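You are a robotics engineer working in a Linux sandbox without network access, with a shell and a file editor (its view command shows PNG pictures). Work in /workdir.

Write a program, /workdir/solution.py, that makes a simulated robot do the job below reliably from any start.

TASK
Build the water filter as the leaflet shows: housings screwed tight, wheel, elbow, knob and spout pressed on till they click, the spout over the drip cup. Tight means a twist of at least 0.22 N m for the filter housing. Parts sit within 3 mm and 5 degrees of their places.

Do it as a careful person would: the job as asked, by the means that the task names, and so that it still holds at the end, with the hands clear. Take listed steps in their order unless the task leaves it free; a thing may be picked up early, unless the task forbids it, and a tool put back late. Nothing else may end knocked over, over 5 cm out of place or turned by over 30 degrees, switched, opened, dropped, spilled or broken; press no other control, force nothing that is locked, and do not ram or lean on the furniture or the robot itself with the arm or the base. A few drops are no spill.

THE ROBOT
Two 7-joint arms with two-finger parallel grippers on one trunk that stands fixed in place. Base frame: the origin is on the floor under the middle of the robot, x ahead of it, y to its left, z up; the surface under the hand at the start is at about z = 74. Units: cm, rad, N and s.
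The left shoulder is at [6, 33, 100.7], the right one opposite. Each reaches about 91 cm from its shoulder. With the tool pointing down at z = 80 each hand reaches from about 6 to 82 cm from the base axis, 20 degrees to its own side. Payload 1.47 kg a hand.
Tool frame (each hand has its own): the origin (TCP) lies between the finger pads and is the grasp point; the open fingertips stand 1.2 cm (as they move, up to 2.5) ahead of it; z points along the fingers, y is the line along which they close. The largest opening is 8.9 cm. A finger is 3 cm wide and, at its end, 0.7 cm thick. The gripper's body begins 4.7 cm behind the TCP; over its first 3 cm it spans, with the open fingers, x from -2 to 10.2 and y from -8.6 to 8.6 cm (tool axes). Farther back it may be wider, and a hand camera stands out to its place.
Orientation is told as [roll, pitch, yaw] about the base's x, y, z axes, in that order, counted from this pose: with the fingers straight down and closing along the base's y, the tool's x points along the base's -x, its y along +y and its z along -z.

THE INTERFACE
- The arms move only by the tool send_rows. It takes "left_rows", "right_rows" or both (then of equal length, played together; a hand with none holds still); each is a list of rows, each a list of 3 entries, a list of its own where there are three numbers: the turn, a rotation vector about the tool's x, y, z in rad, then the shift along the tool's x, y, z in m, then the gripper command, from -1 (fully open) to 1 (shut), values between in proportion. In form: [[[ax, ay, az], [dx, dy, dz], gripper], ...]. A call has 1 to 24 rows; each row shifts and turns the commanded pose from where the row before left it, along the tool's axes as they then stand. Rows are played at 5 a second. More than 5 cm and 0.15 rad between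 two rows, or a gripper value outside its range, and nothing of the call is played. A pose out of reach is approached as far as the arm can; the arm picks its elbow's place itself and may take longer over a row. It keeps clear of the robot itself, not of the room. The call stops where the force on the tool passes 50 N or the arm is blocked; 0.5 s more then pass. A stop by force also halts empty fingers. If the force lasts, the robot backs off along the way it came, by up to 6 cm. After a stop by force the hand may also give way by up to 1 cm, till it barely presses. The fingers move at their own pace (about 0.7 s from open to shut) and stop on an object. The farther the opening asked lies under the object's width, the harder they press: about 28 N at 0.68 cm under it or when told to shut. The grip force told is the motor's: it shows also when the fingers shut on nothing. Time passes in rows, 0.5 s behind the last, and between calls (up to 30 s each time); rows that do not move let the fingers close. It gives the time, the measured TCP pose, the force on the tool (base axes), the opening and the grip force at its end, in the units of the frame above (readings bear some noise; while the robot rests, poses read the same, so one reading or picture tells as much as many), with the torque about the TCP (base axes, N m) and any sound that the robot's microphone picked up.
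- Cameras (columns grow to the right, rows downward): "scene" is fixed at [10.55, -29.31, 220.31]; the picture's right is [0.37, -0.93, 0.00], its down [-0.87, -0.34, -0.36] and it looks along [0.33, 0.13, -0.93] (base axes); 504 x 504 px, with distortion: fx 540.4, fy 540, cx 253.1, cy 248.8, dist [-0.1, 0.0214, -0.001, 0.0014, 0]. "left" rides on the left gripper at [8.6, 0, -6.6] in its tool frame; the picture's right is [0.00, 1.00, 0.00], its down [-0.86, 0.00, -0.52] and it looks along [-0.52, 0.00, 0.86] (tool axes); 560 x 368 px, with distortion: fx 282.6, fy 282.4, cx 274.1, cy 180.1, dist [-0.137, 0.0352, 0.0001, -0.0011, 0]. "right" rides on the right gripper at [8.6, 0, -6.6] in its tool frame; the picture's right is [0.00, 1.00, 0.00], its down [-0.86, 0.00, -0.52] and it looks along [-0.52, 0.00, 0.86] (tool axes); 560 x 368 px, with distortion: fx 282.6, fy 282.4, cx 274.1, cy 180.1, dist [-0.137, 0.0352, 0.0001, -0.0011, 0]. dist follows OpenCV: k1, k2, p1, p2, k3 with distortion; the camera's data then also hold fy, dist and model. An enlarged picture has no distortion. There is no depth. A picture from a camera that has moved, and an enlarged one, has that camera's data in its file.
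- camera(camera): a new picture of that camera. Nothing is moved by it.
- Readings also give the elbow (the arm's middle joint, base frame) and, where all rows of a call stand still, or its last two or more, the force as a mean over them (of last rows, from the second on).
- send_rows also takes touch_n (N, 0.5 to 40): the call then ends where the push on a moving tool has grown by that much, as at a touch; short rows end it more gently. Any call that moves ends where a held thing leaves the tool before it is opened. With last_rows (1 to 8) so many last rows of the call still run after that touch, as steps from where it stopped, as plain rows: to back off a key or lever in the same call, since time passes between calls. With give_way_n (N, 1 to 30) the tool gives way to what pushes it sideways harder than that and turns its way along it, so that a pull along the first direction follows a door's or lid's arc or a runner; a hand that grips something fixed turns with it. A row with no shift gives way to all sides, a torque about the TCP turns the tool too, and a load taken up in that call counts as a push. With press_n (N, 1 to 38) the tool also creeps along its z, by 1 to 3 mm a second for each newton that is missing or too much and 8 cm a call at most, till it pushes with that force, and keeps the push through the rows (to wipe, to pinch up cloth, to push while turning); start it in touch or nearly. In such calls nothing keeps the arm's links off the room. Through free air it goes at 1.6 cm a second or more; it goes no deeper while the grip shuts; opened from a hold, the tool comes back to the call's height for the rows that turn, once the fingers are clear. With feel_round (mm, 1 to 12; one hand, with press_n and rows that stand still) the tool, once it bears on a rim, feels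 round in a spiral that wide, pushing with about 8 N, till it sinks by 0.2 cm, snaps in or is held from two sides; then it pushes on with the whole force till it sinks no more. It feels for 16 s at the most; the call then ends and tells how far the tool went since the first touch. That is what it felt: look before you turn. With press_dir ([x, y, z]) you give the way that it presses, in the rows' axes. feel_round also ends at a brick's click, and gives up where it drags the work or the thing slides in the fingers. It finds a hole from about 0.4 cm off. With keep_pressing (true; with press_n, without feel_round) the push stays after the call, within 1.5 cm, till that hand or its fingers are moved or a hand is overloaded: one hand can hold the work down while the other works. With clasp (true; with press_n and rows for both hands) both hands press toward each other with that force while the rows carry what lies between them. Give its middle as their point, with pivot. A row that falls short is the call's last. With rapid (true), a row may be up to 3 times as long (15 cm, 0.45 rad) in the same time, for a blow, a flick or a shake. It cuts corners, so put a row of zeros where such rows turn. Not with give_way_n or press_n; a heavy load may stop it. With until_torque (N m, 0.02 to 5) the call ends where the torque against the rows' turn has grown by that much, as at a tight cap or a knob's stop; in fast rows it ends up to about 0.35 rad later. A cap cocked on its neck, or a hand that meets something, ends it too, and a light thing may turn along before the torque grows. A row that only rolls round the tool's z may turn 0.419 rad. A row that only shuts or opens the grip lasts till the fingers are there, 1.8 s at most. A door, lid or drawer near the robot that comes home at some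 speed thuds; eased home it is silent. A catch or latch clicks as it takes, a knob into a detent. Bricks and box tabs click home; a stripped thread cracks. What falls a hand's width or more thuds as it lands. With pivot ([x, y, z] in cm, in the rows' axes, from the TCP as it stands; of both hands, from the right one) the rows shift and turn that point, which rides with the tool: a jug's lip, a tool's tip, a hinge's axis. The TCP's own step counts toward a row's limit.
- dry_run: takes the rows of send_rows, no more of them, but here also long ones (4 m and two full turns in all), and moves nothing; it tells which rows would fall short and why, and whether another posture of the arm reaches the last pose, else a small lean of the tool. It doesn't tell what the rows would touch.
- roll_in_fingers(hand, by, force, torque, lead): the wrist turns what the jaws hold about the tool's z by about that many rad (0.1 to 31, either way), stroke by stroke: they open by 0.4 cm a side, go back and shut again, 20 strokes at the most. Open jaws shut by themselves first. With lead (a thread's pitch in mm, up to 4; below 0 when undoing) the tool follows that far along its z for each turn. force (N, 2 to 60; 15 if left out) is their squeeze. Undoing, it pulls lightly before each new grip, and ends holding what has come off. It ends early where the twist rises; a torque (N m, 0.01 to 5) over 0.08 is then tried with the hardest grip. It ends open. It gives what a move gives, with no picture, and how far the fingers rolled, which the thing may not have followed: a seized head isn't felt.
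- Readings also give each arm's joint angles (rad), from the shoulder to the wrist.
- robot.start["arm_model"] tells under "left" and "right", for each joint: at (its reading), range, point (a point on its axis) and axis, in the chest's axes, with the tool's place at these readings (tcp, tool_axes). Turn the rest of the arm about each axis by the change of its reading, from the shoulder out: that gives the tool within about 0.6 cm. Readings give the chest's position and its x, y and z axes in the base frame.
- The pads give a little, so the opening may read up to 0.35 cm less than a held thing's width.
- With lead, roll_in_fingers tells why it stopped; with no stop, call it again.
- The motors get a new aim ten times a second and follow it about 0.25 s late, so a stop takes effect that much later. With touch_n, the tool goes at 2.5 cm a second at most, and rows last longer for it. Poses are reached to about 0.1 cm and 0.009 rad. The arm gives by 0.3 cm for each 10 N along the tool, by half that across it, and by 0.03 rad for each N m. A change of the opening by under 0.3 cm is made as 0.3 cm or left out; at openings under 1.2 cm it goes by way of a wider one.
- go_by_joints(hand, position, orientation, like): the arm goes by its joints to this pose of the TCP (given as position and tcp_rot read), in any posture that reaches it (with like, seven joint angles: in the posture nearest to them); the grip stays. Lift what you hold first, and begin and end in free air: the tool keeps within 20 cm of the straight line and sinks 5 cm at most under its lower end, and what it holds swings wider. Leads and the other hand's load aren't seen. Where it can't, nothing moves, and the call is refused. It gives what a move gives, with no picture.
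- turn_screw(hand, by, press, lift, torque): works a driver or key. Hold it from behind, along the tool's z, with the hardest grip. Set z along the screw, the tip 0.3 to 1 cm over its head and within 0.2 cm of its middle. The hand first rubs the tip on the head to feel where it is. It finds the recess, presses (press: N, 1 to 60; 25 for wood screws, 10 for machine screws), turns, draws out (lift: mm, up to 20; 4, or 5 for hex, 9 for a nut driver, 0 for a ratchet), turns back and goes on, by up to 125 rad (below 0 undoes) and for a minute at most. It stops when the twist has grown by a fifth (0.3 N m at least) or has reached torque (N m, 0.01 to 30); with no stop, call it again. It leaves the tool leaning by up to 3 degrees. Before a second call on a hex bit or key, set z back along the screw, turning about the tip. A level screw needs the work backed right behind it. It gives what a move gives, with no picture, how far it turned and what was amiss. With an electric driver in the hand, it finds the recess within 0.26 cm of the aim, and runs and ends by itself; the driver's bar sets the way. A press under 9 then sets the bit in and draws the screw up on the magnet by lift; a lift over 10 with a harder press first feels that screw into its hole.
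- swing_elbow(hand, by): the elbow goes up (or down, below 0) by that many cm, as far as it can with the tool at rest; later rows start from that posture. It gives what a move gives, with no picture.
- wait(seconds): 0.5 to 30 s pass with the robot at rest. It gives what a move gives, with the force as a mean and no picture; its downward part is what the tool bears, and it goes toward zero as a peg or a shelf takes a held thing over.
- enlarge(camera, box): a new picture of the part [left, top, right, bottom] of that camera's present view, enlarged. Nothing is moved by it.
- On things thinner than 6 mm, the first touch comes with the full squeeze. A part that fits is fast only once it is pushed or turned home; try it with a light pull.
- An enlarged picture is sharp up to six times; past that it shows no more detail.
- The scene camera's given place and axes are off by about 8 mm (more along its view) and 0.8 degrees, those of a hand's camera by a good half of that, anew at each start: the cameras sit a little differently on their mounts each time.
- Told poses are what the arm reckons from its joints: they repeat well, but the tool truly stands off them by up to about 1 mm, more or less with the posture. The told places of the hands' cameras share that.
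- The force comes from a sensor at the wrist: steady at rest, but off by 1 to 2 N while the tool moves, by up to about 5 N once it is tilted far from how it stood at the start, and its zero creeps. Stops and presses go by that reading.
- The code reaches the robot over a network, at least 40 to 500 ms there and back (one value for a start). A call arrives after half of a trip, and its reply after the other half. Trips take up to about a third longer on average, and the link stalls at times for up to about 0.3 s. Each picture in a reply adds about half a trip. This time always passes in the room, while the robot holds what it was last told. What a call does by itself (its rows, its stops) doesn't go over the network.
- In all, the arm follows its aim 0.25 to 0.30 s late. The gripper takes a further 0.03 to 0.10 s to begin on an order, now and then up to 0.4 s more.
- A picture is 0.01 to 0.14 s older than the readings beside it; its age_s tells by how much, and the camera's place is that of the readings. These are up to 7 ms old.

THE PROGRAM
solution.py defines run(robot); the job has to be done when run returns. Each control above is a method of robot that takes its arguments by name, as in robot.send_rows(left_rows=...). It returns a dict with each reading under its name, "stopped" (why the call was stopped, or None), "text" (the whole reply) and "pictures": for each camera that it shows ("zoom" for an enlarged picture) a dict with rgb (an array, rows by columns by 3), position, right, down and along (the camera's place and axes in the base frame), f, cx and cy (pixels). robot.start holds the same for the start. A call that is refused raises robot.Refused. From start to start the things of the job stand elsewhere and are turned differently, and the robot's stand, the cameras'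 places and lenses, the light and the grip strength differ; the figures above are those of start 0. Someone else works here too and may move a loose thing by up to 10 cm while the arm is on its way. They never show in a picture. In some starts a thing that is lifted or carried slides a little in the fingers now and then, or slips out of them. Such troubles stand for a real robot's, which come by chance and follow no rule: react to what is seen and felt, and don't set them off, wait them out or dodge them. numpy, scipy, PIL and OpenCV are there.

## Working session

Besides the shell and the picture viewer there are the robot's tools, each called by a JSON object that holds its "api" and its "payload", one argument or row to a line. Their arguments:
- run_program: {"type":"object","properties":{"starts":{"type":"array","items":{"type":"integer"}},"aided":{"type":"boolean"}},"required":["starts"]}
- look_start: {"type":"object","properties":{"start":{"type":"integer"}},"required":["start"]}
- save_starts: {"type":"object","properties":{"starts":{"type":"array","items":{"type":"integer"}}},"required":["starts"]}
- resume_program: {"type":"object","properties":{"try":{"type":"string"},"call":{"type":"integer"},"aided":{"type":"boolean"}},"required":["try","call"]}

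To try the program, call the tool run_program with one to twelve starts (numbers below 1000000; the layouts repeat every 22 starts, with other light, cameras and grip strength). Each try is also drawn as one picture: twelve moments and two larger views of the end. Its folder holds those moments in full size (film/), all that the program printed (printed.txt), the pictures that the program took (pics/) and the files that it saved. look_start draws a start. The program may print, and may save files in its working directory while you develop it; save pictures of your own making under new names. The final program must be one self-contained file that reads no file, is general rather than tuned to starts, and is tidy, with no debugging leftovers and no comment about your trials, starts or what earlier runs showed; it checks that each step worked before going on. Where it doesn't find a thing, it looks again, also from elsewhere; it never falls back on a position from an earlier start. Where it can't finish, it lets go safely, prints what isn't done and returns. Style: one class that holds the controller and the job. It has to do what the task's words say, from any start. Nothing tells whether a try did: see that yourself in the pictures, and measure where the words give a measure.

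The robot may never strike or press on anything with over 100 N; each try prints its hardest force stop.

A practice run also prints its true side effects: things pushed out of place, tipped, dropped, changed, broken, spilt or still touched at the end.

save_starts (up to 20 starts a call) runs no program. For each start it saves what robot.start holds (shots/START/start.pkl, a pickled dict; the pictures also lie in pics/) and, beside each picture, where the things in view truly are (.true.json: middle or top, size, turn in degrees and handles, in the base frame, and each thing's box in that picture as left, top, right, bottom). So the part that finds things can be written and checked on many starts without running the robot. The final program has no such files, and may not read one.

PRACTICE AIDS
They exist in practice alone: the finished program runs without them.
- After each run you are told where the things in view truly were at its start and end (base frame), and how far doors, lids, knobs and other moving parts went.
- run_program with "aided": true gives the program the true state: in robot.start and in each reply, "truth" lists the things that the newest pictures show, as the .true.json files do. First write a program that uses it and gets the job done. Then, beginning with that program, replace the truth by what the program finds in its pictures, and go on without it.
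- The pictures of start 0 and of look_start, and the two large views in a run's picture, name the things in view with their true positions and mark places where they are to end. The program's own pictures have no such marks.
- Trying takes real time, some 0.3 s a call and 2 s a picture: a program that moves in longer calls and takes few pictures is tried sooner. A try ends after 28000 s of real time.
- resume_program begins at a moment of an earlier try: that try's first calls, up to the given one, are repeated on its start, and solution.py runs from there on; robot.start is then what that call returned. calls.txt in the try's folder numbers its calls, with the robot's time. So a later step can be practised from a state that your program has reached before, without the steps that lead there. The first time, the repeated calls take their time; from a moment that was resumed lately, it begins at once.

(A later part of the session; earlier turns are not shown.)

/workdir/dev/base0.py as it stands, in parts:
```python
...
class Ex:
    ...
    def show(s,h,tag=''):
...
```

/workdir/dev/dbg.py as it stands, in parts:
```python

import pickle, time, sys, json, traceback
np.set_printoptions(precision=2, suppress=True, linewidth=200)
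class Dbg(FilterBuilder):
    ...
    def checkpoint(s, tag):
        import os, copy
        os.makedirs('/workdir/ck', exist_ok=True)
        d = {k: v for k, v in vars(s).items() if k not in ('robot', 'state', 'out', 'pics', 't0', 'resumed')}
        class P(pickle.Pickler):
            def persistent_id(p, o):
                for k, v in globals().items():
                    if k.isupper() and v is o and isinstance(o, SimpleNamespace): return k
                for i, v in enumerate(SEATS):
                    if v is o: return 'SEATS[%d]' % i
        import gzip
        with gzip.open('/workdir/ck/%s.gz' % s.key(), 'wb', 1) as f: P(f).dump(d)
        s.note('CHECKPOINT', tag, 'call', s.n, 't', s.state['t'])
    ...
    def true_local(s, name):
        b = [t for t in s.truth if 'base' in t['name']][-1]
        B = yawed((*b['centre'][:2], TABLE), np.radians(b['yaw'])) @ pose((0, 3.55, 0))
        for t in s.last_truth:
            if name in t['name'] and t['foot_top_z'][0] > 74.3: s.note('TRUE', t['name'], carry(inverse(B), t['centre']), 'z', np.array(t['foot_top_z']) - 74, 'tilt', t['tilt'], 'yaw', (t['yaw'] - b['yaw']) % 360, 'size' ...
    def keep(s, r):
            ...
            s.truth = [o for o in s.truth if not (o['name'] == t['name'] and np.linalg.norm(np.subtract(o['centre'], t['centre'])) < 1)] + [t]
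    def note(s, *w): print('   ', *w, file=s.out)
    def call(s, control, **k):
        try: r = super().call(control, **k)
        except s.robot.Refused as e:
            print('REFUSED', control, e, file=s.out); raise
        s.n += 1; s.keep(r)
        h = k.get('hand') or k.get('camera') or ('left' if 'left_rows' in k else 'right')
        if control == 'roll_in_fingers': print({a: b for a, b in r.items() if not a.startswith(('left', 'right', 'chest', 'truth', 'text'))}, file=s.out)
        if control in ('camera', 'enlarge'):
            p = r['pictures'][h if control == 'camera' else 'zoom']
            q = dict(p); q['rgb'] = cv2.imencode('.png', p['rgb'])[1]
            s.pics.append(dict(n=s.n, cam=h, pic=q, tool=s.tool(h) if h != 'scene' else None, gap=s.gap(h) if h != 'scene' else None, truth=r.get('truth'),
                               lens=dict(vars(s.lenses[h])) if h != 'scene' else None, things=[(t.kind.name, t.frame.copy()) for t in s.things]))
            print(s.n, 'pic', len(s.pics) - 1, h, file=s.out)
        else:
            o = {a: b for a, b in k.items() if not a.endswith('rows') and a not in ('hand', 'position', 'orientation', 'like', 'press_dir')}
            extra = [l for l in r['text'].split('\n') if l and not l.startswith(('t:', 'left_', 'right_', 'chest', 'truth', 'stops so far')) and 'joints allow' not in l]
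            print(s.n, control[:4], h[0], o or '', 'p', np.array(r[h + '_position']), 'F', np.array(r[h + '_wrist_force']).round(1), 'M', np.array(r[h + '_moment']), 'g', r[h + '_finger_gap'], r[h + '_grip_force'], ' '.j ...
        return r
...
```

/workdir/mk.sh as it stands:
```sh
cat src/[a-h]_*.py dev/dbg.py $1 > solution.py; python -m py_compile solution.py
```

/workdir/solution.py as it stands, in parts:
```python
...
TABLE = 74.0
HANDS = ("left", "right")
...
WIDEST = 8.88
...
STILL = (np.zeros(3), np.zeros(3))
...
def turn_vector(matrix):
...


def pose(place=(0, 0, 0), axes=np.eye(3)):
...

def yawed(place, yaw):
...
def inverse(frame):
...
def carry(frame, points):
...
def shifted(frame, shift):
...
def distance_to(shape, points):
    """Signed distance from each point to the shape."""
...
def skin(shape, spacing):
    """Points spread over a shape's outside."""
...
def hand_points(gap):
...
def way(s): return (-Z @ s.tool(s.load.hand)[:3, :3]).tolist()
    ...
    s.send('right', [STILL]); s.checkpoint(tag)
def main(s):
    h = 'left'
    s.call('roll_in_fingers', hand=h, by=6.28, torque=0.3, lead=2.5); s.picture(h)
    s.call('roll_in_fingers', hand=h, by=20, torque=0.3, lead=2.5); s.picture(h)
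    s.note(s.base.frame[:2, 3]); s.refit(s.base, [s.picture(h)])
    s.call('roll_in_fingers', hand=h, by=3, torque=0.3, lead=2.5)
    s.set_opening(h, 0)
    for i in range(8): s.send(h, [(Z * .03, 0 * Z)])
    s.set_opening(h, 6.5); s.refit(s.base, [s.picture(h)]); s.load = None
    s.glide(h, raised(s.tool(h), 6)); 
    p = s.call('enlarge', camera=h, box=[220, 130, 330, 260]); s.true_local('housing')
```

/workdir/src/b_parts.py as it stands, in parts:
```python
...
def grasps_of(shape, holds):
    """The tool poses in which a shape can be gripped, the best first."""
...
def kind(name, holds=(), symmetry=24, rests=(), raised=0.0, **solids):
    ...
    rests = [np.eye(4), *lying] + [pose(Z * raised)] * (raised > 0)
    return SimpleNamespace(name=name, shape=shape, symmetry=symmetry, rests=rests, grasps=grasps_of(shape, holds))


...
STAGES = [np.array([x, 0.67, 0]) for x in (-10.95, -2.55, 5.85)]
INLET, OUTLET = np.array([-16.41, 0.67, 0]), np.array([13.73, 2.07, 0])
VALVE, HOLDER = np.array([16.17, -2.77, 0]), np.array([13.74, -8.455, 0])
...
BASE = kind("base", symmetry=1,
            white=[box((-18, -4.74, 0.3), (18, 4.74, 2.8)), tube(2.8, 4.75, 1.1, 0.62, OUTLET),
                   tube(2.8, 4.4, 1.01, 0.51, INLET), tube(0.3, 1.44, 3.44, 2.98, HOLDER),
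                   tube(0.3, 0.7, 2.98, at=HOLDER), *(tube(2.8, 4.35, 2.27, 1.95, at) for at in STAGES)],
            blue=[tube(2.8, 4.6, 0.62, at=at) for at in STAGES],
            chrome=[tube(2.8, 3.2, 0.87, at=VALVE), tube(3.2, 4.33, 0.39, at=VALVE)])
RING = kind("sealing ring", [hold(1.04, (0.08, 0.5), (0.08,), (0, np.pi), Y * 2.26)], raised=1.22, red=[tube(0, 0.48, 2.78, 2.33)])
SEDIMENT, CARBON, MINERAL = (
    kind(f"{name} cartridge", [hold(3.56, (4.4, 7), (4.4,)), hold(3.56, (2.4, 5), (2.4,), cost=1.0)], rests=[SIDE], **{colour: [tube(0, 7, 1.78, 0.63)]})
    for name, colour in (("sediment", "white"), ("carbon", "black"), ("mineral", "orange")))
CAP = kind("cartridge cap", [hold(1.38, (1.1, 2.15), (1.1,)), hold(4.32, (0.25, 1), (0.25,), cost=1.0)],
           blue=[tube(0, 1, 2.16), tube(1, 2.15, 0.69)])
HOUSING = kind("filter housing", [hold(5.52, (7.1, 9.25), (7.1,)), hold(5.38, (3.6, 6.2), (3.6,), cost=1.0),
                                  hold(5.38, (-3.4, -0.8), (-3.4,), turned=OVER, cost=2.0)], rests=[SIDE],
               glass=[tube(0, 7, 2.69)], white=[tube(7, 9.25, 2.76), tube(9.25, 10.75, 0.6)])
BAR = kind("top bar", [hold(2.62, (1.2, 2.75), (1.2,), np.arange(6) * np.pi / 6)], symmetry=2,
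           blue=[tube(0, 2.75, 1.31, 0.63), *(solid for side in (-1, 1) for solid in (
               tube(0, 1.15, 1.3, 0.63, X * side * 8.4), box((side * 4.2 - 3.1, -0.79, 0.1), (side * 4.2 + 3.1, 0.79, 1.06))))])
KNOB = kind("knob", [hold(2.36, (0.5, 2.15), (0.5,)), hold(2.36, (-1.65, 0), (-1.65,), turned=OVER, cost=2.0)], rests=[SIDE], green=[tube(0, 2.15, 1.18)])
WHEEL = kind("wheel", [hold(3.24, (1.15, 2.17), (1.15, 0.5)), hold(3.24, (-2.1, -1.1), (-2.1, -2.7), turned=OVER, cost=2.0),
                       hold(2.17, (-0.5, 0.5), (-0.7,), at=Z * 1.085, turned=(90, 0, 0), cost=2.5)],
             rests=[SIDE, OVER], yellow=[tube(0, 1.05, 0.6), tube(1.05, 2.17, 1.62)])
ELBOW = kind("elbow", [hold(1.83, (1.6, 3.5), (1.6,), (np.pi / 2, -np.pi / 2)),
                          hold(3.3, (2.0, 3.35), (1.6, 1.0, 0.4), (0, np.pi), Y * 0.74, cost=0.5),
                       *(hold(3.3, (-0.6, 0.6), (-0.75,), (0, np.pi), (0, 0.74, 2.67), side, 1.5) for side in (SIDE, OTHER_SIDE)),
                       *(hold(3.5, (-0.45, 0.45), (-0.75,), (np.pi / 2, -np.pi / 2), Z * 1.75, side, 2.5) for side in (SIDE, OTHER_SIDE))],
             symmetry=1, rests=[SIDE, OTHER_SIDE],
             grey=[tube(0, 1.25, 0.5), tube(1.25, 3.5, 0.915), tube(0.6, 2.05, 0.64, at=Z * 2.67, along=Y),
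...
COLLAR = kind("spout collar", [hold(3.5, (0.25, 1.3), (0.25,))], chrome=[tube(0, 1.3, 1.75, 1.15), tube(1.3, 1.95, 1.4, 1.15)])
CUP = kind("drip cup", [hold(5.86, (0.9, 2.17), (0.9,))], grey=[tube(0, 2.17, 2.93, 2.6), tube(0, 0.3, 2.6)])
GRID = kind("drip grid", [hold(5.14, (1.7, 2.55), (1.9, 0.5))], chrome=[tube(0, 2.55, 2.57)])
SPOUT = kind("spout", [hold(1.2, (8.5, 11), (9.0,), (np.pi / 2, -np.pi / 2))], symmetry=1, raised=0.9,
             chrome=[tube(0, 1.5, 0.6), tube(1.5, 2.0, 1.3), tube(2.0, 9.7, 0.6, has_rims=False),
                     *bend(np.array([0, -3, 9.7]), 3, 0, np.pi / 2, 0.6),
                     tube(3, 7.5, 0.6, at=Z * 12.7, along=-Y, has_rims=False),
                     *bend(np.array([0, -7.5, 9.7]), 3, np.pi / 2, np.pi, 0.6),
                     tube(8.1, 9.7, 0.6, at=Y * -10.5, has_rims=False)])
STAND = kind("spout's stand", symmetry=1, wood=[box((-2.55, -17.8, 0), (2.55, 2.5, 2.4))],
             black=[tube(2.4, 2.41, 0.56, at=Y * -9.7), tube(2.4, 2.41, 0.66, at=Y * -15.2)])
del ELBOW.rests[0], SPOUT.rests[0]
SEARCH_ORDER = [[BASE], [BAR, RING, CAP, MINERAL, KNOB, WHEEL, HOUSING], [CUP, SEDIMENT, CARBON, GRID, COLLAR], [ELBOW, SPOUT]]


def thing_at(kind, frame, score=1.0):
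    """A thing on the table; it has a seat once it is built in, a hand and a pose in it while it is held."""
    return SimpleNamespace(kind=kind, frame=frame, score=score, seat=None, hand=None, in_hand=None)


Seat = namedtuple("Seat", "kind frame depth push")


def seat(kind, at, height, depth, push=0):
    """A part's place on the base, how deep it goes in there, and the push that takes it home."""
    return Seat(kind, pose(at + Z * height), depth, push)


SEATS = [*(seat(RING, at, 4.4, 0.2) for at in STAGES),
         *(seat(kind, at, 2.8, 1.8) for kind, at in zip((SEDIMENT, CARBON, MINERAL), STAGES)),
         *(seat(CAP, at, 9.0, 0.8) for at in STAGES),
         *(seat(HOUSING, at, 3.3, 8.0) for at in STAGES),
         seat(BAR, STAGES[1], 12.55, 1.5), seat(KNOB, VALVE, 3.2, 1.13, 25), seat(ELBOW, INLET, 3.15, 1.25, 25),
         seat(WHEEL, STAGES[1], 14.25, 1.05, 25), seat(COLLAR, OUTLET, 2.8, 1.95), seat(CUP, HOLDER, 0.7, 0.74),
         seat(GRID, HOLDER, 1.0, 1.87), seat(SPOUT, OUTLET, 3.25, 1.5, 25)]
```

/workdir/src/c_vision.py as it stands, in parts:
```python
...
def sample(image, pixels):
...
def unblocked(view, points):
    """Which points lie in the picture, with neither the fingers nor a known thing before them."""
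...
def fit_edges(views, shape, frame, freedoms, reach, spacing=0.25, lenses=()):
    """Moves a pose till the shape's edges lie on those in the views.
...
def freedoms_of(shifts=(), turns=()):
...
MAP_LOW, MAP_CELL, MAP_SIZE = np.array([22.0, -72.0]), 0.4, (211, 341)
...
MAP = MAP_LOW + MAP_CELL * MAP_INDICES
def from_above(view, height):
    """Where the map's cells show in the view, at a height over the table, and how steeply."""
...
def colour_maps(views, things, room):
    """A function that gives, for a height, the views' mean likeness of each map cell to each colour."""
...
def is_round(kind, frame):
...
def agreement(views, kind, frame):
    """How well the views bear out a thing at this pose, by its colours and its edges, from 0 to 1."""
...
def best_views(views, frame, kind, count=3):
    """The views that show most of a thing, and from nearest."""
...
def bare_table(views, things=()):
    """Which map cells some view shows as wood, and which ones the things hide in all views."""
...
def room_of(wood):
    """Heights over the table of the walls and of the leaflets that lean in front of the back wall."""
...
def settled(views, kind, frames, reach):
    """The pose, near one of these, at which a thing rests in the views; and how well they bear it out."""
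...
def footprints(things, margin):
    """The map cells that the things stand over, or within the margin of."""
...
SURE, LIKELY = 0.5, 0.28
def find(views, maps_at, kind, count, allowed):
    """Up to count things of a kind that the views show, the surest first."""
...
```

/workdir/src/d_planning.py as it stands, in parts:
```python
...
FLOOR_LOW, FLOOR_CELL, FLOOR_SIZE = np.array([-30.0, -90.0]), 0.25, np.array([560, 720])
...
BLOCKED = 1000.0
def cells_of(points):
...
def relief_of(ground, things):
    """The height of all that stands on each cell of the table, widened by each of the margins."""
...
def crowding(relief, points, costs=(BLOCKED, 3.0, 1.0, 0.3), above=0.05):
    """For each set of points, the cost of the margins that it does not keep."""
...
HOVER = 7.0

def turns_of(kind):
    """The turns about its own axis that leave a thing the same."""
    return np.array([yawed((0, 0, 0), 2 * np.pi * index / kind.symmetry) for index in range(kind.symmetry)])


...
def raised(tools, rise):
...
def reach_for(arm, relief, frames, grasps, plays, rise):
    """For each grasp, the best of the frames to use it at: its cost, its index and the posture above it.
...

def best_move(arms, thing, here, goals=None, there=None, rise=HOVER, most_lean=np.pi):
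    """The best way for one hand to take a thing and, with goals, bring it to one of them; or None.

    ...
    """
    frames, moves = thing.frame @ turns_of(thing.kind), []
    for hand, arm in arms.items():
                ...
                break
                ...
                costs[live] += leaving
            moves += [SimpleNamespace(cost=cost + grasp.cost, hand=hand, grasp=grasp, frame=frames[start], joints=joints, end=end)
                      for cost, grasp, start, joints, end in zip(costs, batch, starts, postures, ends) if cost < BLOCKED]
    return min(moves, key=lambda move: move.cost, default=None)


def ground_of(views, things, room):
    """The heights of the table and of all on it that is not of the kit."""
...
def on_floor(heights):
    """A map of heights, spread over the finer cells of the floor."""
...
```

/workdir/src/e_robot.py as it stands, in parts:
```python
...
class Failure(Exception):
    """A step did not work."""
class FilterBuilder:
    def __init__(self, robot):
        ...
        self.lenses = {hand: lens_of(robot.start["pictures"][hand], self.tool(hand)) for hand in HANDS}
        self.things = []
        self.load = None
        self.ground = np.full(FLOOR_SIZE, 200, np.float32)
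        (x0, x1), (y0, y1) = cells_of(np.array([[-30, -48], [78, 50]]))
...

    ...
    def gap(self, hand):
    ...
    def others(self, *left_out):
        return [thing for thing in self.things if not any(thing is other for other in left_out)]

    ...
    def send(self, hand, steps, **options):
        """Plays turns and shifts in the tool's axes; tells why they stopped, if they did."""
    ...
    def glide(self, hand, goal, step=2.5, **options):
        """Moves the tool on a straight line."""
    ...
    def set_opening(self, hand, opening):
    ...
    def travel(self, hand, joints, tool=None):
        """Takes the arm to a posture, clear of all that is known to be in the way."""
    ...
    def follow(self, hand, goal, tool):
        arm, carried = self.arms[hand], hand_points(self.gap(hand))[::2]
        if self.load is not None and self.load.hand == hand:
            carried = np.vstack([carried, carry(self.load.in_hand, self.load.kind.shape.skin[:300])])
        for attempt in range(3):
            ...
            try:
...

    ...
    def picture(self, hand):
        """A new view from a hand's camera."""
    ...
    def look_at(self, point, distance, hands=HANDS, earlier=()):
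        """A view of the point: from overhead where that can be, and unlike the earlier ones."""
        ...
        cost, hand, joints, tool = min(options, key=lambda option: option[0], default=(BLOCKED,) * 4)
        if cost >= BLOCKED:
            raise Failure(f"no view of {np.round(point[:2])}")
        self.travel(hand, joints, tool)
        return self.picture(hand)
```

View /workdir/v/a.png

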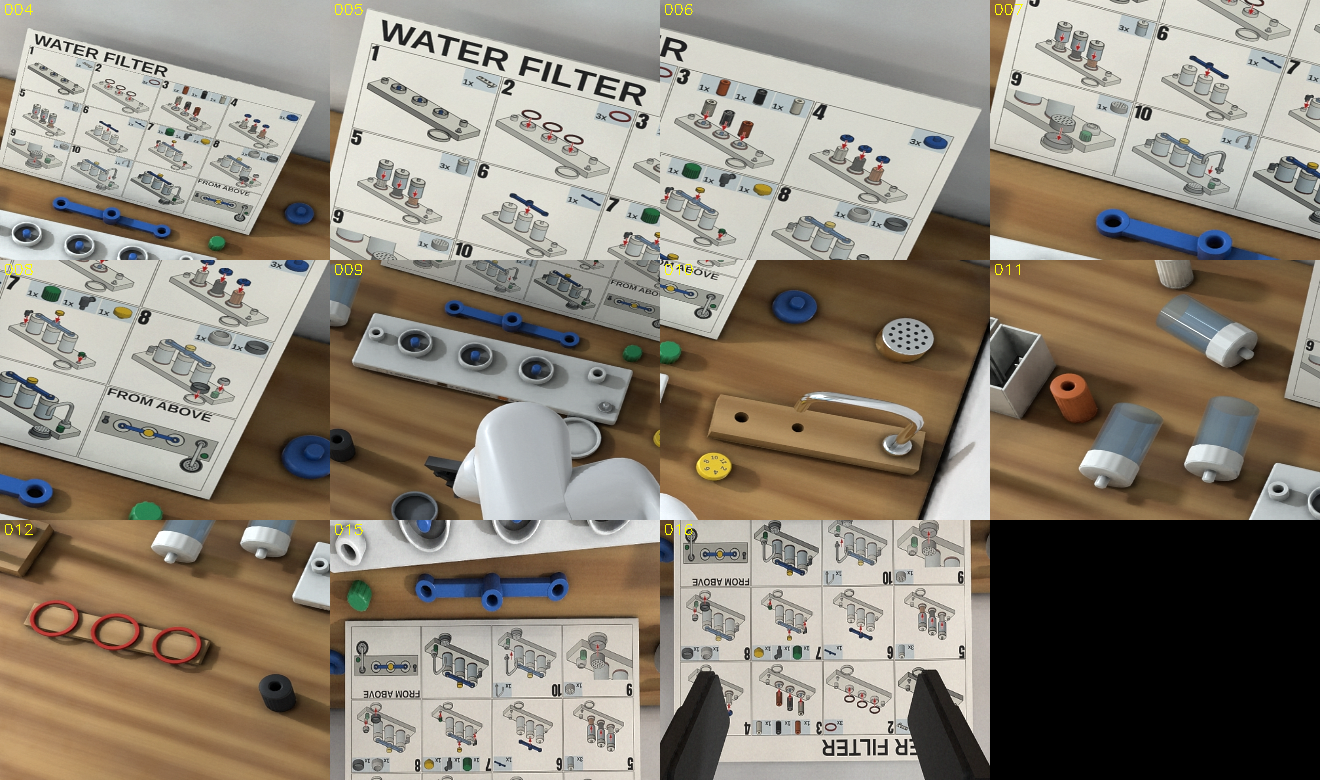

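```bash
cd /workdir; cp -r src src_old; python - <<'E'
import re
p='src/b_parts.py';s=open(p).read()
s=s.replace("return SimpleNamespace(name=name, shape=shape, symmetry=symmetry, rests=rests, grasps=grasps_of(shape, holds))",
"return SimpleNamespace(name=name, solids=solids, shape=shape, symmetry=symmetry, rests=rests,\n                           grasps=grasps_of(shape, holds))")
s=s[:s.index("def thing_at")]+'''def thing_at(kind, frame, score=1.0):
    return SimpleNamespace(kind=kind, frame=frame, score=score)


def among(item, items):
    return any(item is other for other in items)


def seat(kind, at, height, depth, drop=0.0, clicks=False):
    """A part's place on the base, how deep it goes in there, and how far above it the fingers let go."""
    return SimpleNamespace(kind=kind, frame=pose(at + Z * height), depth=depth, drop=drop, clicks=clicks)


SEATS = [*(seat(RING, at, 2.8, 0.2, drop=1.6) for at in STAGES),
         *(seat(kind, at, 2.8, 1.8) for kind, at in zip((SEDIMENT, CARBON, MINERAL), STAGES)),
         *(seat(CAP, at, 9.0, 0.8) for at in STAGES),
         *(seat(HOUSING, at, 3.3, 7.5, drop=0.47) for at in STAGES),
         seat(BAR, STAGES[1], 12.55, 1.5), seat(WHEEL, STAGES[1], 14.25, 1.05, clicks=True),
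         seat(ELBOW, INLET, 3.15, 1.25, clicks=True), seat(KNOB, VALVE, 3.2, 1.13, clicks=True),
         seat(COLLAR, OUTLET, 2.8, 1.95), seat(CUP, HOLDER, 0.7, 0.74), seat(GRID, HOLDER, 1.0, 1.87),
         seat(SPOUT, OUTLET, 3.25, 1.5, clicks=True)]


def built(seats):
    """The base with a part in each of these seats, as one kind of thing."""
    solids = dict(BASE.solids)
    for seat in seats:
        for colour, group in seat.kind.solids.items():
            solids[colour] = solids.get(colour, []) + [solid._replace(frame=seat.frame @ solid.frame) for solid in group]
    return kind("base", symmetry=1, **solids)
'''
s=s.replace("SEARCH_ORDER = [[BASE], [BAR","SEARCH_ORDER = [[BAR")
open(p,'w').write(s)

p='src/e_robot.py';s=open(p).read()
s=s.replace("""        self.things = []
        self.load = None
""","""        self.things, self.filled = [], []
        self.base = self.room = self.load = None
        self.hand = HANDS[0]
""")
s=s.replace("return [thing for thing in self.things if not any(thing is other for other in left_out)]","return [thing for thing in self.things if not among(thing, left_out)]")
s=s.replace("""        if self.load is not None and self.load.hand == hand:
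""","""        self.hand = hand
        if self.load is not None and self.load.hand == hand:
""")
open(p,'w').write(s)

p='src/d_planning.py';s=open(p).read()
s=s.replace('''def turns_of(kind):
    """The turns about its own axis that leave a thing the same."""
    return np.array([yawed((0, 0, 0), 2 * np.pi * index / kind.symmetry) for index in range(kind.symmetry)])
''','''def turns_of(count):
    """A full turn about z, in so many even steps."""
    return np.array([yawed((0, 0, 0), 2 * np.pi * index / count) for index in range(count)])
''')
s=s.replace("thing.frame @ turns_of(thing.kind), []","thing.frame @ turns_of(thing.kind.symmetry), []")
s=s.replace("SimpleNamespace(cost=cost + grasp.cost, hand=hand, grasp=grasp, frame=frames[start], joints=joints, end=end)",
"SimpleNamespace(cost=cost + grasp.cost, thing=thing, hand=hand, grasp=grasp, frame=frames[start],\n                                      joints=joints, goal=None if goals is None else goals[end])")
s=s.replace("    return min(moves, key=lambda move: move.cost, default=None)\n","    return cheapest(moves)\n")
s=s.replace("def best_move(",'''def cheapest(moves):
    return min(filter(None, moves), key=lambda move: move.cost, default=None)


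def best_move(''')
s+='''

def free_spots(relief, radius):
    """Points on the table with room for a thing and the fingers round it; those handy for both arms first."""
    room = FLOOR_CELL * cv2.distanceTransform(np.uint8(relief[..., 0] < TABLE + 0.1), cv2.DIST_L2, 3)
    points = np.array([(x, y, TABLE) for x in np.arange(34.0, 84) for y in np.arange(-44.0, 44)])
    spare = room[cells_of(points)] - radius
    costs = np.linalg.norm((points[:, :2] - (44, 0)) * (1, 0.7), axis=1) / 6 + 1.5 * (5 - spare).clip(0)
    spots = []
    for index in np.argsort(costs):
        if spare[index] > 1.5 and len(spots) < 12 and all(np.linalg.norm(points[index] - spot) > 6 for spot in spots):
            spots.append(points[index])
    return spots


def resting_at(kind, rest, spot):
    """The poses in which a thing can rest this way with its middle over the spot."""
    middle = carry(rest, kind.shape.skin[:200]).mean(0) * (1, 1, 0)
    return pose(spot) @ turns_of(24) @ shifted(rest, -middle)


def radius_of(kind, rest):
    points = carry(rest, kind.shape.skin[:200])[:, :2]
    return np.linalg.norm(points - points.mean(0), axis=1).max()
'''
open(p,'w').write(s)
E
cat > src/f_finding.py <<'E'

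    def among_others(self, views, thing=None):
        """The views, told what may hide this thing in them."""
        for view in views:
            view.blockers = [(other.kind.shape, other.frame) for other in self.others(thing)]
        return views

    def views_of(self, point, distance, count=2, hands=HANDS):
        views = []
        for _ in range(count):
            views.append(self.look_at(point, distance, hands, views))
        return views

    def look_round(self, earlier=()):
        """Views that cover the table, unlike the earlier ones."""
        views = []
        for hand, spots in (("right", ((46, -30), (82, -32), (80, -30), (56, -4))),
                            ("left", ((56, 4), (80, 30), (82, 32), (46, 28)))):
            for spot in spots:
                near = [view for view in views[-1:] if spot[0] > 70] + list(earlier[len(views):len(views) + 1])
                views.append(self.look_at(np.array([*spot, TABLE]), 42, [hand], near))
        for _ in range(3):
            unseen = (np.abs(MAP - [64, -6]) < [34, 52]).all(-1)
            for view in views:
                pixels, steepness = from_above(view, 0)
                unseen &= (sample(view.clear, pixels) == 0) | (steepness < 0.55)
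            unseen = cv2.GaussianBlur(np.float32(unseen), (0, 0), 4 / MAP_CELL)
            if unseen.max() > 0.2:
                spot = MAP[np.unravel_index(unseen.argmax(), MAP_SIZE)].clip((40, -44), (88, 40))
                views.append(self.look_at(np.array([*spot, TABLE]), 40, earlier=views))
        return views

    def loose(self, kind=None):
        """The known parts that are not built in; all, or those of a kind."""
        return [thing for thing in self.others(self.base) if thing.kind is (kind or thing.kind) and thing.kind is not STAND]

    def lacking(self, kind):
        return sum(seat.kind is kind and not among(seat, self.filled) for seat in SEATS) - len(self.loose(kind))

    def any_lacking(self):
        return any(self.lacking(seat.kind) for seat in SEATS)

    def search(self, views, least=LIKELY, within=True):
        """Adds those of the lacking parts that the views show."""
        for group in SEARCH_ORDER:
            wanted = [kind for kind in group if self.lacking(kind)]
            maps_at = colour_maps(views, self.things, self.room) if wanted else None
            for kind in wanted:
                taken = footprints([self.base, *self.loose()], 0.4)
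                allowed = (self.room == 0) & (MAP[..., 0] > 28) & within & (~taken | (kind is SPOUT))
                found = find(self.among_others(views), maps_at, kind, self.lacking(kind), allowed)
                self.note("found", kind.name, [(t.frame[:3, 3].round(1), round(t.frame[2, 2], 1), round(t.score, 2)) for t in found])
                self.things += [thing for thing in found if thing.score > least]

    def confirm(self):
        """Has a closer look at each part that was not seen for sure."""
        for thing in [thing for thing in self.loose() if thing.score < SURE]:
            views = self.views_of(middle_of(thing), 26)
            self.things = self.others(thing)
            self.search(views, within=footprints([thing], 4))

    def find_base(self, views):
        kind = built(self.filled)
        self.things = self.others(self.base)
        found = find(self.among_others(views), colour_maps(views, [], self.room), kind, 1, self.room == 0)
        if not found:
            raise Failure("the base is not to be seen")
        self.base = found[0]
        self.things.append(self.base)

    def survey(self):
        """Finds the room, the kit and the true places of the cameras on the hands."""
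        views = self.look_round()
        self.room = room_of(bare_table(views)[0])
        self.find_base(views)
        self.ground = TABLE + on_floor(np.maximum(self.room, 14))
        close = [view for hand in HANDS for view in self.views_of(self.base.frame[:3, 3] + 3 * Z, 27, 3, [hand])]
        for reach in (0.8, 0.3):
            self.base.frame = fit_edges(self.among_others(views + close, self.base), BASE.shape, self.base.frame,
                                        freedoms_of([X, Y], [Z * 0.03]), reach, 0.4, list(self.lenses.values()))[0]
        self.search(views + close[::3])
        self.confirm()
        if self.any_lacking():
            views += self.look_round(views)
            self.search(views + close[::3])
            self.confirm()
        for spout in self.loose(SPOUT):
            guess = shifted(spout.frame, Z * (TABLE - spout.frame[2, 3]))
            self.things.append(thing_at(STAND, settled(self.among_others(views), STAND, [guess], 0.5)[0]))
        self.ground = ground_of(views + close, self.things, self.room)

    def refit(self, thing, views, reach=0.4, least=LIKELY):
        """Fits a resting thing's place to new views, if they bear it out."""
        size = thing.kind.shape.half.max()
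        turns = [] if is_round(thing.kind, thing.frame) else [Z * reach / size / 3]
        frame = fit_edges(self.among_others(views, thing), thing.kind.shape, thing.frame,
                          freedoms_of([reach * X, reach * Y], turns), reach, min(size ** 0.5 / 10, 0.25))[0]
        thing.score = agreement(views, thing.kind, frame)
        self.note("refit", thing.kind.name, (frame - thing.frame)[:3, 3], round(thing.score, 2))
        if thing.score > least:
            thing.frame = frame
        return thing.score > least

    def review(self, views, least):
        """Forgets the loose parts that are not where the views should show them, and searches anew."""
        for thing in [self.base, *self.loose()]:
            points = carry(thing.frame, thing.kind.shape.skin[:30])
            showing = [view for view in self.among_others(views, thing) if unblocked(view, points).mean() > 0.6]
            if showing and not self.refit(thing, best_views(showing, thing.frame, thing.kind)):
                if thing is self.base:
                    self.find_base(views)
                else:
                    self.things = self.others(thing)
        self.search(views, least)

    def look_again(self, point):
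        """Brings what is known up to date: round the point, and all over the table if a part is not there."""
        self.review(self.views_of(point * (1, 1, 0) + Z * TABLE, 34), SURE)
        if self.any_lacking():
            self.review(self.look_round(), LIKELY)
            self.confirm()

    def note(self, *words):
        pass
E
cat >> src/c_vision.py <<'E'


def middle_of(thing):
    return carry(thing.frame, thing.kind.shape.skin[:200].mean(0))
E
cat > src/g_handling.py <<'E'

    # ------------------------------------------------------------ handling

    def holding(self):
        """Whether the fingers still stand on the load."""
        return abs(self.gap(self.hand) - self.load.grasp.width) < 0.45

    def load_frame(self):
        return self.tool(self.hand) @ self.load.in_hand

    def refit_load(self, view):
        """Fits the load's pose in the fingers to a new view."""
        load, (x, y, z) = self.load, view.tool[:3, :3].T
        self.among_others([view], load)
        fits = []
        for play in (1, 6):
            freedoms = freedoms_of([0.3 * x, 0.03 * y, 0.06 * play * Z], [0.015 * play * y, 0.01 * play * x, 0.01 * play * z])
            frame = fit_edges([view], load.kind.shape, load.frame, freedoms, 0.2 + 0.1 * play, 0.12)[0]
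            fits.append((agreement([view], load.kind, frame), frame))
            self.note("load", (frame - load.frame)[:3, 3] @ view.tool[:3, :3], turn_vector(frame[:3, :3] @ load.frame[:3, :3].T) @ view.tool[:3, :3], round(fits[-1][0], 2))
        score, frame = fits[int(fits[1][0] > fits[0][0] + 0.04)]
        if not self.holding():
            raise Failure(f"the {load.kind.name} left the fingers")
        load.frame, load.in_hand = frame, inverse(view.tool) @ frame

    def take(self, move):
        """Grips a thing where a last look from above it shows it to be."""
        thing, hand, grasp = move.thing, move.hand, move.grasp
        self.note("TAKE", thing.kind.name, hand, "cost", round(move.cost, 1), "lean", round(np.degrees(grasp.lean)), "w", grasp.width, thing.frame[:3, 3])
        relief, tool = self.relief(thing), move.frame @ grasp.tool
        on_thing = inverse(thing.frame) @ tool
        plays = np.array([2.4, 2.0, 1.6, 1.3, 1.0])
        openings = np.minimum(grasp.width + plays, WIDEST).round(1)
        costs = [crowding(relief, carry(tool, hand_points(opening)), (BLOCKED, 1, 0, 0)) for opening in openings]
        self.set_opening(hand, openings[np.argmin(costs - 0.5 * plays)])
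        self.travel(hand, move.joints, raised(tool, HOVER))
        if not self.refit(thing, [self.picture(hand)]):
            raise Failure(f"the {thing.kind.name} is not where it was")
        self.glide(hand, raised(thing.frame @ on_thing, 3.5), touch_n=12)
        if self.state["stopped"] or self.glide(hand, thing.frame @ on_thing, 0.6, touch_n=6):
            raise Failure(f"the fingers met something on their way to the {thing.kind.name}")
        self.set_opening(hand, 0)
        thing.hand, thing.grasp, thing.in_hand, self.load = hand, grasp, inverse(self.tool(hand)) @ thing.frame, thing
        thing.in_hand[1, 3] = inverse(on_thing)[1, 3]
        if not self.holding():
            raise Failure(f"the fingers did not close on the {thing.kind.name}")

    def lift(self, rise):
        if self.glide(self.hand, shifted(self.tool(self.hand), Z * rise), 1.5) or not self.holding():
            raise Failure(f"the {self.load.kind.name} did not come up")

    def bring_over(self, goals, rise):
        """Carries the load to above the handiest of the goals, which it returns."""
        load = self.load
        grasp = SimpleNamespace(tool=inverse(load.in_hand), width=load.grasp.width)
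        costs, ends, joints = reach_for(self.arms[load.hand], self.relief(), shifted(goals, 0.25 * Z), [grasp], (0, 0.7), rise)
        if costs[0] >= BLOCKED:
            raise Failure(f"the {load.kind.name} cannot be brought to its place")
        self.travel(load.hand, joints[0])
        return goals[ends[0]]

    def move_load(self, frame, step=2.5, **options):
        return self.glide(self.hand, frame @ inverse(self.load.in_hand), step, **options)

    def lower(self, goal, beyond, force=5):
        """Lowers the load to the goal and on, till it touches; tells how far above the goal it is then."""
        self.move_load(shifted(goal, -Z * beyond), 0.2, touch_n=force)
        if not self.holding():
            raise Failure(f"the {self.load.kind.name} left the fingers")
        self.note("height", (self.load_frame() - goal)[:3, 3])
        return (self.load_frame() - goal)[2, 3]

    def let_go(self, play=0.8):
        load = self.load
        load.frame, self.load = self.load_frame(), None
        self.set_opening(self.hand, load.grasp.width + play)
        self.glide(self.hand, raised(self.tool(self.hand), HOVER), 1.5)

    def set_down(self, goals, depth=0.0):
        """Puts the load down at one of the goals, away from the base."""
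        load = self.load
        goal = self.bring_over(goals, depth + 3)
        self.refit_load(self.picture(self.hand))
        self.move_load(shifted(goal, Z * (depth + 0.8)), touch_n=8)
        if self.state["stopped"] or self.lower(goal, 0.8) > 0.6:
            raise Failure(f"something is in the way of the {load.kind.name}")
        self.let_go()
        load.frame = goal
        if not self.refit(load, [self.picture(self.hand)]):
            raise Failure(f"the {load.kind.name} did not stay as it was put down")

    def insert(self, seat, symmetry):
        """Lowers the load into its seat, aiming by what the hand's camera shows of both."""
        goal = self.bring_over(goals_at(self.base, seat, symmetry), seat.depth + 2.5)
        on_base = inverse(self.base.frame) @ goal
        for attempt in range(3):
            for _ in range(2):
                view = self.picture(self.hand)
                self.refit(self.base, [view], 0.3)
                self.refit_load(view)
                goal = self.base.frame @ on_base
                self.note("off", (goal - self.load.frame)[:3, 3])
                self.move_load(shifted(goal, Z * (seat.depth + 0.4)), 1.0, touch_n=8)
            height = self.lower(goal, 0.0 if seat.kind is RING else 0.6)
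            if height > 0.3 + 0.4 * seat.clicks and seat.kind is not RING:
                down = -Z @ self.tool(self.hand)[:3, :3]
                self.send(self.hand, [STILL] * 3, press_n=8, feel_round=3, press_dir=down.tolist())
                height = (self.load_frame() - goal)[2, 3]
                self.note("height", height)
            if height < 0.3 + 0.4 * seat.clicks:
                return goal
            self.lift(seat.depth + 1.5 - height)
        raise Failure(f"the {seat.kind.name} does not go into its place")

    def press_home(self, goal):
        """Pushes the load on till it clicks."""
        for force in (20, 35):
            self.lower(goal, 1.5, force)
            if "click" in self.state["text"]:
                break
        self.picture(self.hand)

    def screw_tight(self, housing):
        move = best_move(self.arms, housing, self.relief(housing), most_lean=0.01)
        if move is None:
            raise Failure("the housing cannot be gripped from above")
        self.take(move)
        for _ in range(2):
            if self.call("roll_in_fingers", hand=self.hand, by=31, torque=0.3, lead=1.8)["stopped"]:
                break
        self.let_go(1.4)
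E
cat >> src/d_planning.py <<'E'


def goals_at(base, seat, symmetry):
    """The poses in which the fingers may leave a part at its seat."""
    return shifted(base.frame @ seat.frame @ turns_of(symmetry), Z * seat.drop)
E
cat > src/h_job.py <<'E'

    # ------------------------------------------------------------ the job

    def move_to_seat(self, thing, seat, relief, symmetry=None):
        goals = shifted(goals_at(self.base, seat, symmetry or seat.kind.symmetry), 0.25 * Z)
        return best_move(self.arms, thing, relief, goals, relief, seat.depth + 2.5)

    def relief_before(self, seat, things):
        """The relief with these things, and the filter as it will stand when the seat's turn comes."""
        before = SEATS[:[other is seat for other in SEATS].index(True)]
        return relief_of(self.ground, [thing_at(built(before), self.base.frame), *things])

    def shift_aside(self, thing, seat):
        """Moves a thing to a free spot, best one from where a hand can take it to its seat. Tells if it could."""
        relief, later = self.relief(thing), self.relief_before(seat, self.others(thing, self.base))
        if best_move(self.arms, thing, relief) is None:
            return False
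        rests = [rest for rest in thing.kind.rests if rest[2, 3] < 1 or rest[2, 2] < 0.99]
        options = []
        for rest in rests:
            for rank, spot in enumerate(free_spots(later, radius_of(thing.kind, rest))[:6]):
                if options and min(cost for cost, _, _ in options) < 4 + 0.5 * rank:
                    break
                goals = resting_at(thing.kind, rest, spot)
                for some in [goals] if is_round(thing.kind, rest) else [goals[first::8] for first in range(8)]:
                    move = best_move(self.arms, thing, relief, shifted(some, 0.25 * Z), relief, 3)
                    if move:
                        onward = self.move_to_seat(thing_at(thing.kind, shifted(move.goal, -0.25 * Z)), seat, later)
                        options.append((move.cost + 0.5 * rank + (onward.cost if onward else 30), move, some))
        if not options:
            return False
        cost, move, goals = min(options, key=lambda option: option[0])
        self.note("STAGE", thing.kind.name, round(cost, 1), move.goal[:3, 3])
        self.take(move)
        self.lift(HOVER)
        self.set_down(goals if is_round(thing.kind, move.goal) else shifted(move.goal[None], -0.25 * Z))
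        return True

    def swing_spout_clear(self, spout, blocked):
        """Sets the spout in its stand so that the blocked thing can be reached. Tells if it could."""
        stands = [thing for thing in self.things if thing.kind is STAND]
        relief, options = self.relief(spout), []
        for stand, hole, turned in product(stands, (0, -15.2), turns_of(12)):
            goal = stand.frame @ pose((0, hole, 0.9)) @ turned
            if crowding(relief, carry(goal, SPOUT.shape.skin[SPOUT.shape.skin[:, 2] > 2.5]), (0, 0, 0, 1)):
                continue
            there = thing_at(SPOUT, goal)
            pick = best_move(self.arms, blocked, relief_of(self.ground, [*self.others(spout, blocked), there]))
            move = pick and best_move(self.arms, spout, relief, shifted(goal[None], 0.25 * Z), relief, 4.5)
            if move:
                options.append((pick.cost + move.cost, move, goal))
        if not options:
            return False
        cost, move, goal = min(options, key=lambda option: option[0])
        self.note("PARK", round(cost, 1), goal[:3, 3])
        self.take(move)
        self.lift(HOVER)
        self.set_down(goal[None], 1.5)
        return True

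    def clear_way_to(self, blocked):
        """Moves away a part that keeps the hands from the blocked one. Tells if it could."""
        def distance(other):
            return distance_to(other.kind.shape, carry(inverse(other.frame), [middle_of(blocked)]))[0]

        near = sorted((other for other in self.loose() if other is not blocked and distance(other) < 20), key=distance)
        for count in range(1, len(near) + 1):
            if best_move(self.arms, blocked, self.relief(blocked, *near[:count])):
                other = near[count - 1]
                if other.kind is SPOUT:
                    return self.swing_spout_clear(other, blocked)
                return self.shift_aside(other, last_seat(other.kind))
        return False

    def bring_in_reach(self, thing, seat):
        if not self.shift_aside(thing, seat) and not self.clear_way_to(thing):
            raise Failure(f"no hand can get at the {thing.kind.name}")

    def fetch_early(self):
        """Moves the parts out that the growing filter would shut in."""
        for thing in self.loose():
            seat = last_seat(thing.kind)
            stands = [other for other in self.things if other.kind is STAND]
            now = best_move(self.arms, thing, relief_of(self.ground, [self.base, *stands]))
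            later = best_move(self.arms, thing, self.relief_before(seat, stands))
            if now and (later is None or later.cost > now.cost + 4):
                self.bring_in_reach(thing, seat)
                return False
        return True

    def sits_at(self, thing, seat):
        local = inverse(self.base.frame @ seat.frame) @ thing.frame
        return np.linalg.norm(local[:2, 3]) < 0.6 and abs(local[2, 3]) < 1.2 and local[2, 2] > 0.98

    def put_in(self, move, seat, symmetry):
        thing = move.thing
        self.take(move)
        self.lift(HOVER)
        goal = self.insert(seat, symmetry)
        if seat.clicks and symmetry == thing.kind.symmetry:
            self.press_home(goal)
        self.let_go(0.5 if thing.kind is RING else 0.8)

    def advance(self, seat):
        """Takes one step toward filling a seat; tells if it is filled then."""
        candidates = self.loose(seat.kind)
        if not candidates:
            raise Failure(f"a {seat.kind.name} is missing")
        set_on = [thing for thing in candidates if thing.kind is HOUSING and self.sits_at(thing, seat)]
        if set_on:
            thing = set_on[0]
            self.screw_tight(thing)
        else:
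            move = cheapest(self.move_to_seat(thing, seat, self.relief(thing)) for thing in candidates)
            if move is None:
                loosely = seat.kind is ELBOW and self.move_to_seat(candidates[0], seat, self.relief(candidates[0]), 24)
                if loosely:
                    self.put_in(loosely, seat, 24)
                else:
                    pick = cheapest(best_move(self.arms, thing, self.relief(thing)) for thing in candidates)
                    self.bring_in_reach(pick.thing if pick else candidates[0], seat)
                return False
            thing = move.thing
            self.put_in(move, seat, seat.kind.symmetry)
            if thing.kind is HOUSING:
                return False
        thing.frame = self.base.frame @ seat.frame
        if not self.refit(thing, [self.picture(self.hand)], 0.15) or not self.sits_at(thing, seat):
            raise Failure(f"the {thing.kind.name} is not in its place")
        self.things = self.others(thing)
        self.filled.append(seat)
        self.base.kind = built(self.filled)
        self.note("SEATED", seat.kind.name)
        return True

    def free_hand(self):
        """Puts down what the working hand holds and takes it clear."""
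        load, hand = self.load, self.hand
        if load is not None and self.holding():
            self.glide(hand, shifted(self.tool(hand), Z * 4), 1.5, touch_n=15)
            relief = self.relief()
            try:
                self.set_down(np.vstack([resting_at(load.kind, rest, spot) for rest in load.kind.rests
                                         for spot in free_spots(relief, radius_of(load.kind, rest))[:4]]))
            except Failure:
                if self.load is not None:
                    self.glide(hand, shifted(self.tool(hand), Z * (TABLE - self.tool(hand)[2, 3])), 0.5, touch_n=5)
                    self.let_go()
            return
        if load is not None:
            self.things, self.load = self.others(load), None
            self.set_opening(hand, max(self.gap(hand), load.grasp.width) + 0.8)
        self.glide(hand, raised(self.tool(hand), HOVER), 1.5, touch_n=15)

    def persist(self, step, *arguments):
        """Repeats a step till it tells that it is done, and sets right what went wrong on the way."""
        troubled, last = None, None
        for _ in range(10):
            try:
                if troubled is not None:
                    self.free_hand()
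                    self.look_again(troubled)
                    troubled = None
                if step(*arguments):
                    return
            except Failure as failure:
                print(f"Trying again: {failure}.")
                self.note("FAILURE", failure)
                troubled, last = self.tool(self.hand)[:3, 3], failure
        raise Failure(last or "the part could not be brought to its place")

    def build(self):
        self.survey()
        self.note("SURVEYED")
        self.persist(self.fetch_early)
        for seat in SEATS:
            self.persist(self.advance, seat)


def run(robot):
    FilterBuilder(robot).build()
E
cat >> src/b_parts.py <<'E'


def last_seat(kind):
    return [seat for seat in SEATS if seat.kind is kind][-1]
E
python - <<'E'
p='/workdir/dev/dbg.py';s=open(p).read()
s=s.replace("    def note(s, *w): print('   ', *w, file=s.out)\n","""    def note(s, *w):
        print('   ', *w, file=s.out)
        if w[0] == 'SEATED': s.true_local(w[1])
        if w[0] in ('SEATED', 'SURVEYED'): s.send('right', [STILL]); s.checkpoint(w[-1])
        if w[0] == 'FAILURE':
            s.fails = getattr(s, 'fails', 0) + 1
            if s.fails > MAXFAIL: raise SystemError('enough')
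""")
s=s.replace("import pickle, time","MAXFAIL = 4\nimport pickle, time")
s=s.replace("things=[(t.kind.name, t.frame.copy()) for t in s.things]","things=[(t.kind.name, t.frame.copy()) for t in s.things] + [(q.kind.name, s.base.frame @ q.frame) for q in s.filled]")
s=s.replace("if k not in ('robot', 'state', 'out', 'pics', 't0', 'resumed')","if k not in ('robot', 'state', 'out', 'pics', 't0', 'resumed', 'fails')")
s=s.replace("        b = [t for t in s.truth if 'base' in t['name']][-1]\n","        if not s.truth: return\n        b = [t for t in s.truth if 'base' in t['name']][-1]\n")
s=s.replace("'z', np.array(t['foot_top_z']) - 74, 'tilt', t['tilt'], 'yaw', (t['yaw'] - b['yaw']) % 360, 'size', t['size'])","'z', np.array(t['foot_top_z']) - 74, 'tilt', t['tilt'], 'yaw', (t['yaw'] - b['yaw']) % 360, 'size', t['size'], 'base', b['centre'], b['yaw'])")
s+='''def main(s):
    if not s.resumed: return s.build()
    if not s.filled: s.persist(s.fetch_early)
    for seat in SEATS:
        if not among(seat, s.filled): s.persist(s.advance, seat)
'''
open(p,'w').write(s)
E
rm -f ck/*; echo > dev/x0.py; sh mk.sh dev/x0.py; python -c "
import time;t=time.time()
import solution as S;print(time.time()-t);t=time.time();k=S.built(S.SEATS);print(time.time()-t,len(k.shape.solids),len(k.shape.skin))"
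```

```text
0.654287576675415
0.029422998428344727 64 81468
```

{"api": "run_program", "payload": {
  "starts": [23],
  "aided": true
}}

```text
start 23: the program ran to its end; ended at 78 s after 36 calls; force stops 0; side effects: none; picture: runs/022_start23/film.png
truly, at the start (base frame, cm): water filter base middle [61.4, -8.5, 76.4], turned -90.0 degrees; sealing ring middle [56.0, 32.5, 75.4], turned 88.0 degrees; sediment cartridge middle [43.9, 10.4, 77.5], turned 54.0 degrees; cartridge cap middle [46.4, -50.7, 75.1], turned 31.0 degrees; sealing ring middle [55.8, 25.0, 75.4], turned 88.0 degrees; carbon cartridge middle [42.2, -4.8, 77.5], turned 167.0 degrees; cartridge cap middle [38.0, -17.4, 75.1], turned -134.0 degrees; sealing ring middle [55.6, 17.5, 75.4], turned 88.0 degrees; mineral cartridge middle [74.8, 11.0, 77.5], turned -68.0 degrees; cartridge cap middle [46.8, -27.4, 75.1], turned 96.0 degrees; top bar middle [76.3, -4.5, 75.4], turned -89.0 degrees; spout collar middle [74.2, -20.6, 75.0], turned 111.0 degrees; drip cup middle [46.7, -15.2, 75.1], turned -94.0 degrees; drip grid middle [55.9, -42.0, 75.3], turned 74.0 degrees; filter housing middle [46.3, 34.6, 76.7], turned 89.0 degrees; filter housing middle [84.4, 23.4, 76.7], turned 92.0 degrees
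truly, at the end (base frame, cm): water filter base middle [61.4, -8.5, 76.4], turned -90.0 degrees; sealing ring middle [56.0, 32.5, 75.4], turned 88.0 degrees; sediment cartridge middle [43.9, 10.4, 77.5], turned 54.0 degrees; cartridge cap middle [46.4, -50.7, 75.1], turned 31.0 degrees; sealing ring middle [55.8, 25.0, 75.4], turned 88.0 degrees; carbon cartridge middle [42.2, -4.8, 77.5], turned 167.0 degrees; cartridge cap middle [38.0, -17.4, 75.1], turned -134.0 degrees; sealing ring middle [55.6, 17.5, 75.4], turned 88.0 degrees; mineral cartridge middle [74.8, 11.0, 77.5], turned -68.0 degrees; cartridge cap middle [46.8, -27.4, 75.1], turned 96.0 degrees; top bar middle [76.3, -4.5, 75.4], turned -89.0 degrees; spout collar middle [74.2, -20.6, 75.0], turned 111.0 degrees; drip cup middle [46.7, -15.2, 75.1], turned -94.0 degrees; drip grid middle [55.9, -42.0, 75.3], turned 74.0 degrees; filter housing middle [46.3, 34.6, 76.7], turned 89.0 degrees; filter housing middle [84.4, 23.4, 76.7], turned 92.0 degrees
                             ~~~~~~~^^
  File "solution.py", line 1608, in build
    self.survey()
    ~~~~~~~~~~~^^
  File "solution.py", line 1262, in survey
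    self.confirm()
    ~~~~~~~~~~~~^^
  File "solution.py", line 1238, in confirm
    views = self.views_of(middle_of(thing), 26)
  File "solution.py", line 1191, in views_of
    views.append(self.look_at(point, distance, hands, views))
                 ~~~~~~~~~~~~^^^^^^^^^^^^^^^^^^^^^^^^^^^^^^^
  File "solution.py", line 1178, in look_at
    raise Failure(f"no view of {np.round(point[:2])}")
<run_path>.Failure: no view of [ 78. -40.]
```

```bash
cd /workdir; grep -v -e route -e go_b runs/022_start23/out.txt | head -40 | cut -c1-250; python - <<'E'
p='/workdir/src/e_robot.py';s=open(p).read()
s=s.replace('''        if cost >= BLOCKED:
            raise Failure(f"no view of {np.round(point[:2])}")
''','''        if cost >= BLOCKED and distance < 50:
            return self.look_at(point, distance + 6, hands, earlier)
        if cost >= BLOCKED:
            raise Failure(f"no view of {np.round(point[:2])}")
''')
open(p,'w').write(s)
E
sh mk.sh dev/x0.py; wc -l solution.py
```

```text
4 pic 0 right
6 pic 1 right
8 pic 2 right
10 pic 3 right
13 pic 4 left
15 pic 5 left
17 pic 6 left
19 pic 7 left
22 pic 8 right
25 pic 9 left
27 pic 10 left
29 pic 11 left
32 pic 12 right
34 pic 13 right
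36 pic 14 right
    found top bar [(array([76.3, -4.3, 74. ]), np.float64(1.0), np.float64(0.76))]
    found sealing ring [(array([55.6, 32.6, 75.2]), np.float64(1.0), np.float64(0.87)), (array([55.5, 17.6, 75.2]), np.float64(1.0), np.float64(0.82)), (array([55.7, 25. , 75.2]), np.float64(1.0), np.float64(0.82))]
    found cartridge cap [(array([ 46.8, -27.3,  74. ]), np.float64(1.0), np.float64(0.75)), (array([ 46.3, -50.7,  74. ]), np.float64(1.0), np.float64(0.73)), (array([ 37.9, -17.4,  74. ]), np.float64(1.0), np.float64(0.68))]
    found mineral cartridge [(array([74.7, 11.2, 74. ]), np.float64(1.0), np.float64(0.69))]
    found knob [(array([ 82.4, -50.6,  74. ]), np.float64(1.0), np.float64(0.65))]
    found wheel [(array([ 72.9, -31.9,  75.6]), np.float64(0.0), np.float64(0.61))]
    found filter housing [(array([84.1, 28.9, 76.8]), np.float64(0.0), np.float64(0.72)), (array([63.8, 29.2, 76.8]), np.float64(0.0), np.float64(0.68)), (array([46.2, 40.2, 76.8]), np.float64(0.0), np.float64(0.59))]
    found drip cup [(array([ 46.4, -15.2,  74. ]), np.float64(1.0), np.float64(0.79))]
    found sediment cartridge [(array([43.8, 10.5, 74. ]), np.float64(1.0), np.float64(0.8))]
    found carbon cartridge [(array([42.1, -4.8, 74. ]), np.float64(1.0), np.float64(0.85))]
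    found drip grid [(array([ 55.8, -42.1,  74. ]), np.float64(1.0), np.float64(0.79))]
    found spout collar [(array([ 74.2, -20.4,  74. ]), np.float64(1.0), np.float64(0.84))]
    found elbow [(array([ 79.9, -39.5,  74.9]), np.float64(0.0), np.float64(0.38))]
    found spout [(array([ 69.8, -47.5,  74.9]), np.float64(1.0), np.float64(0.59))]
Traceback (most recent call last):
  File "solution.py", line 1695, in run
    try: main(s)
         ~~~~^^^
  File "solution.py", line 1699, in main
    if not s.resumed: return s.build()
                             ~~~~~~~^^
  File "solution.py", line 1608, in build
    self.survey()
    ~~~~~~~~~~~^^
  File "solution.py", line 1262, in survey
1705 solution.py
```

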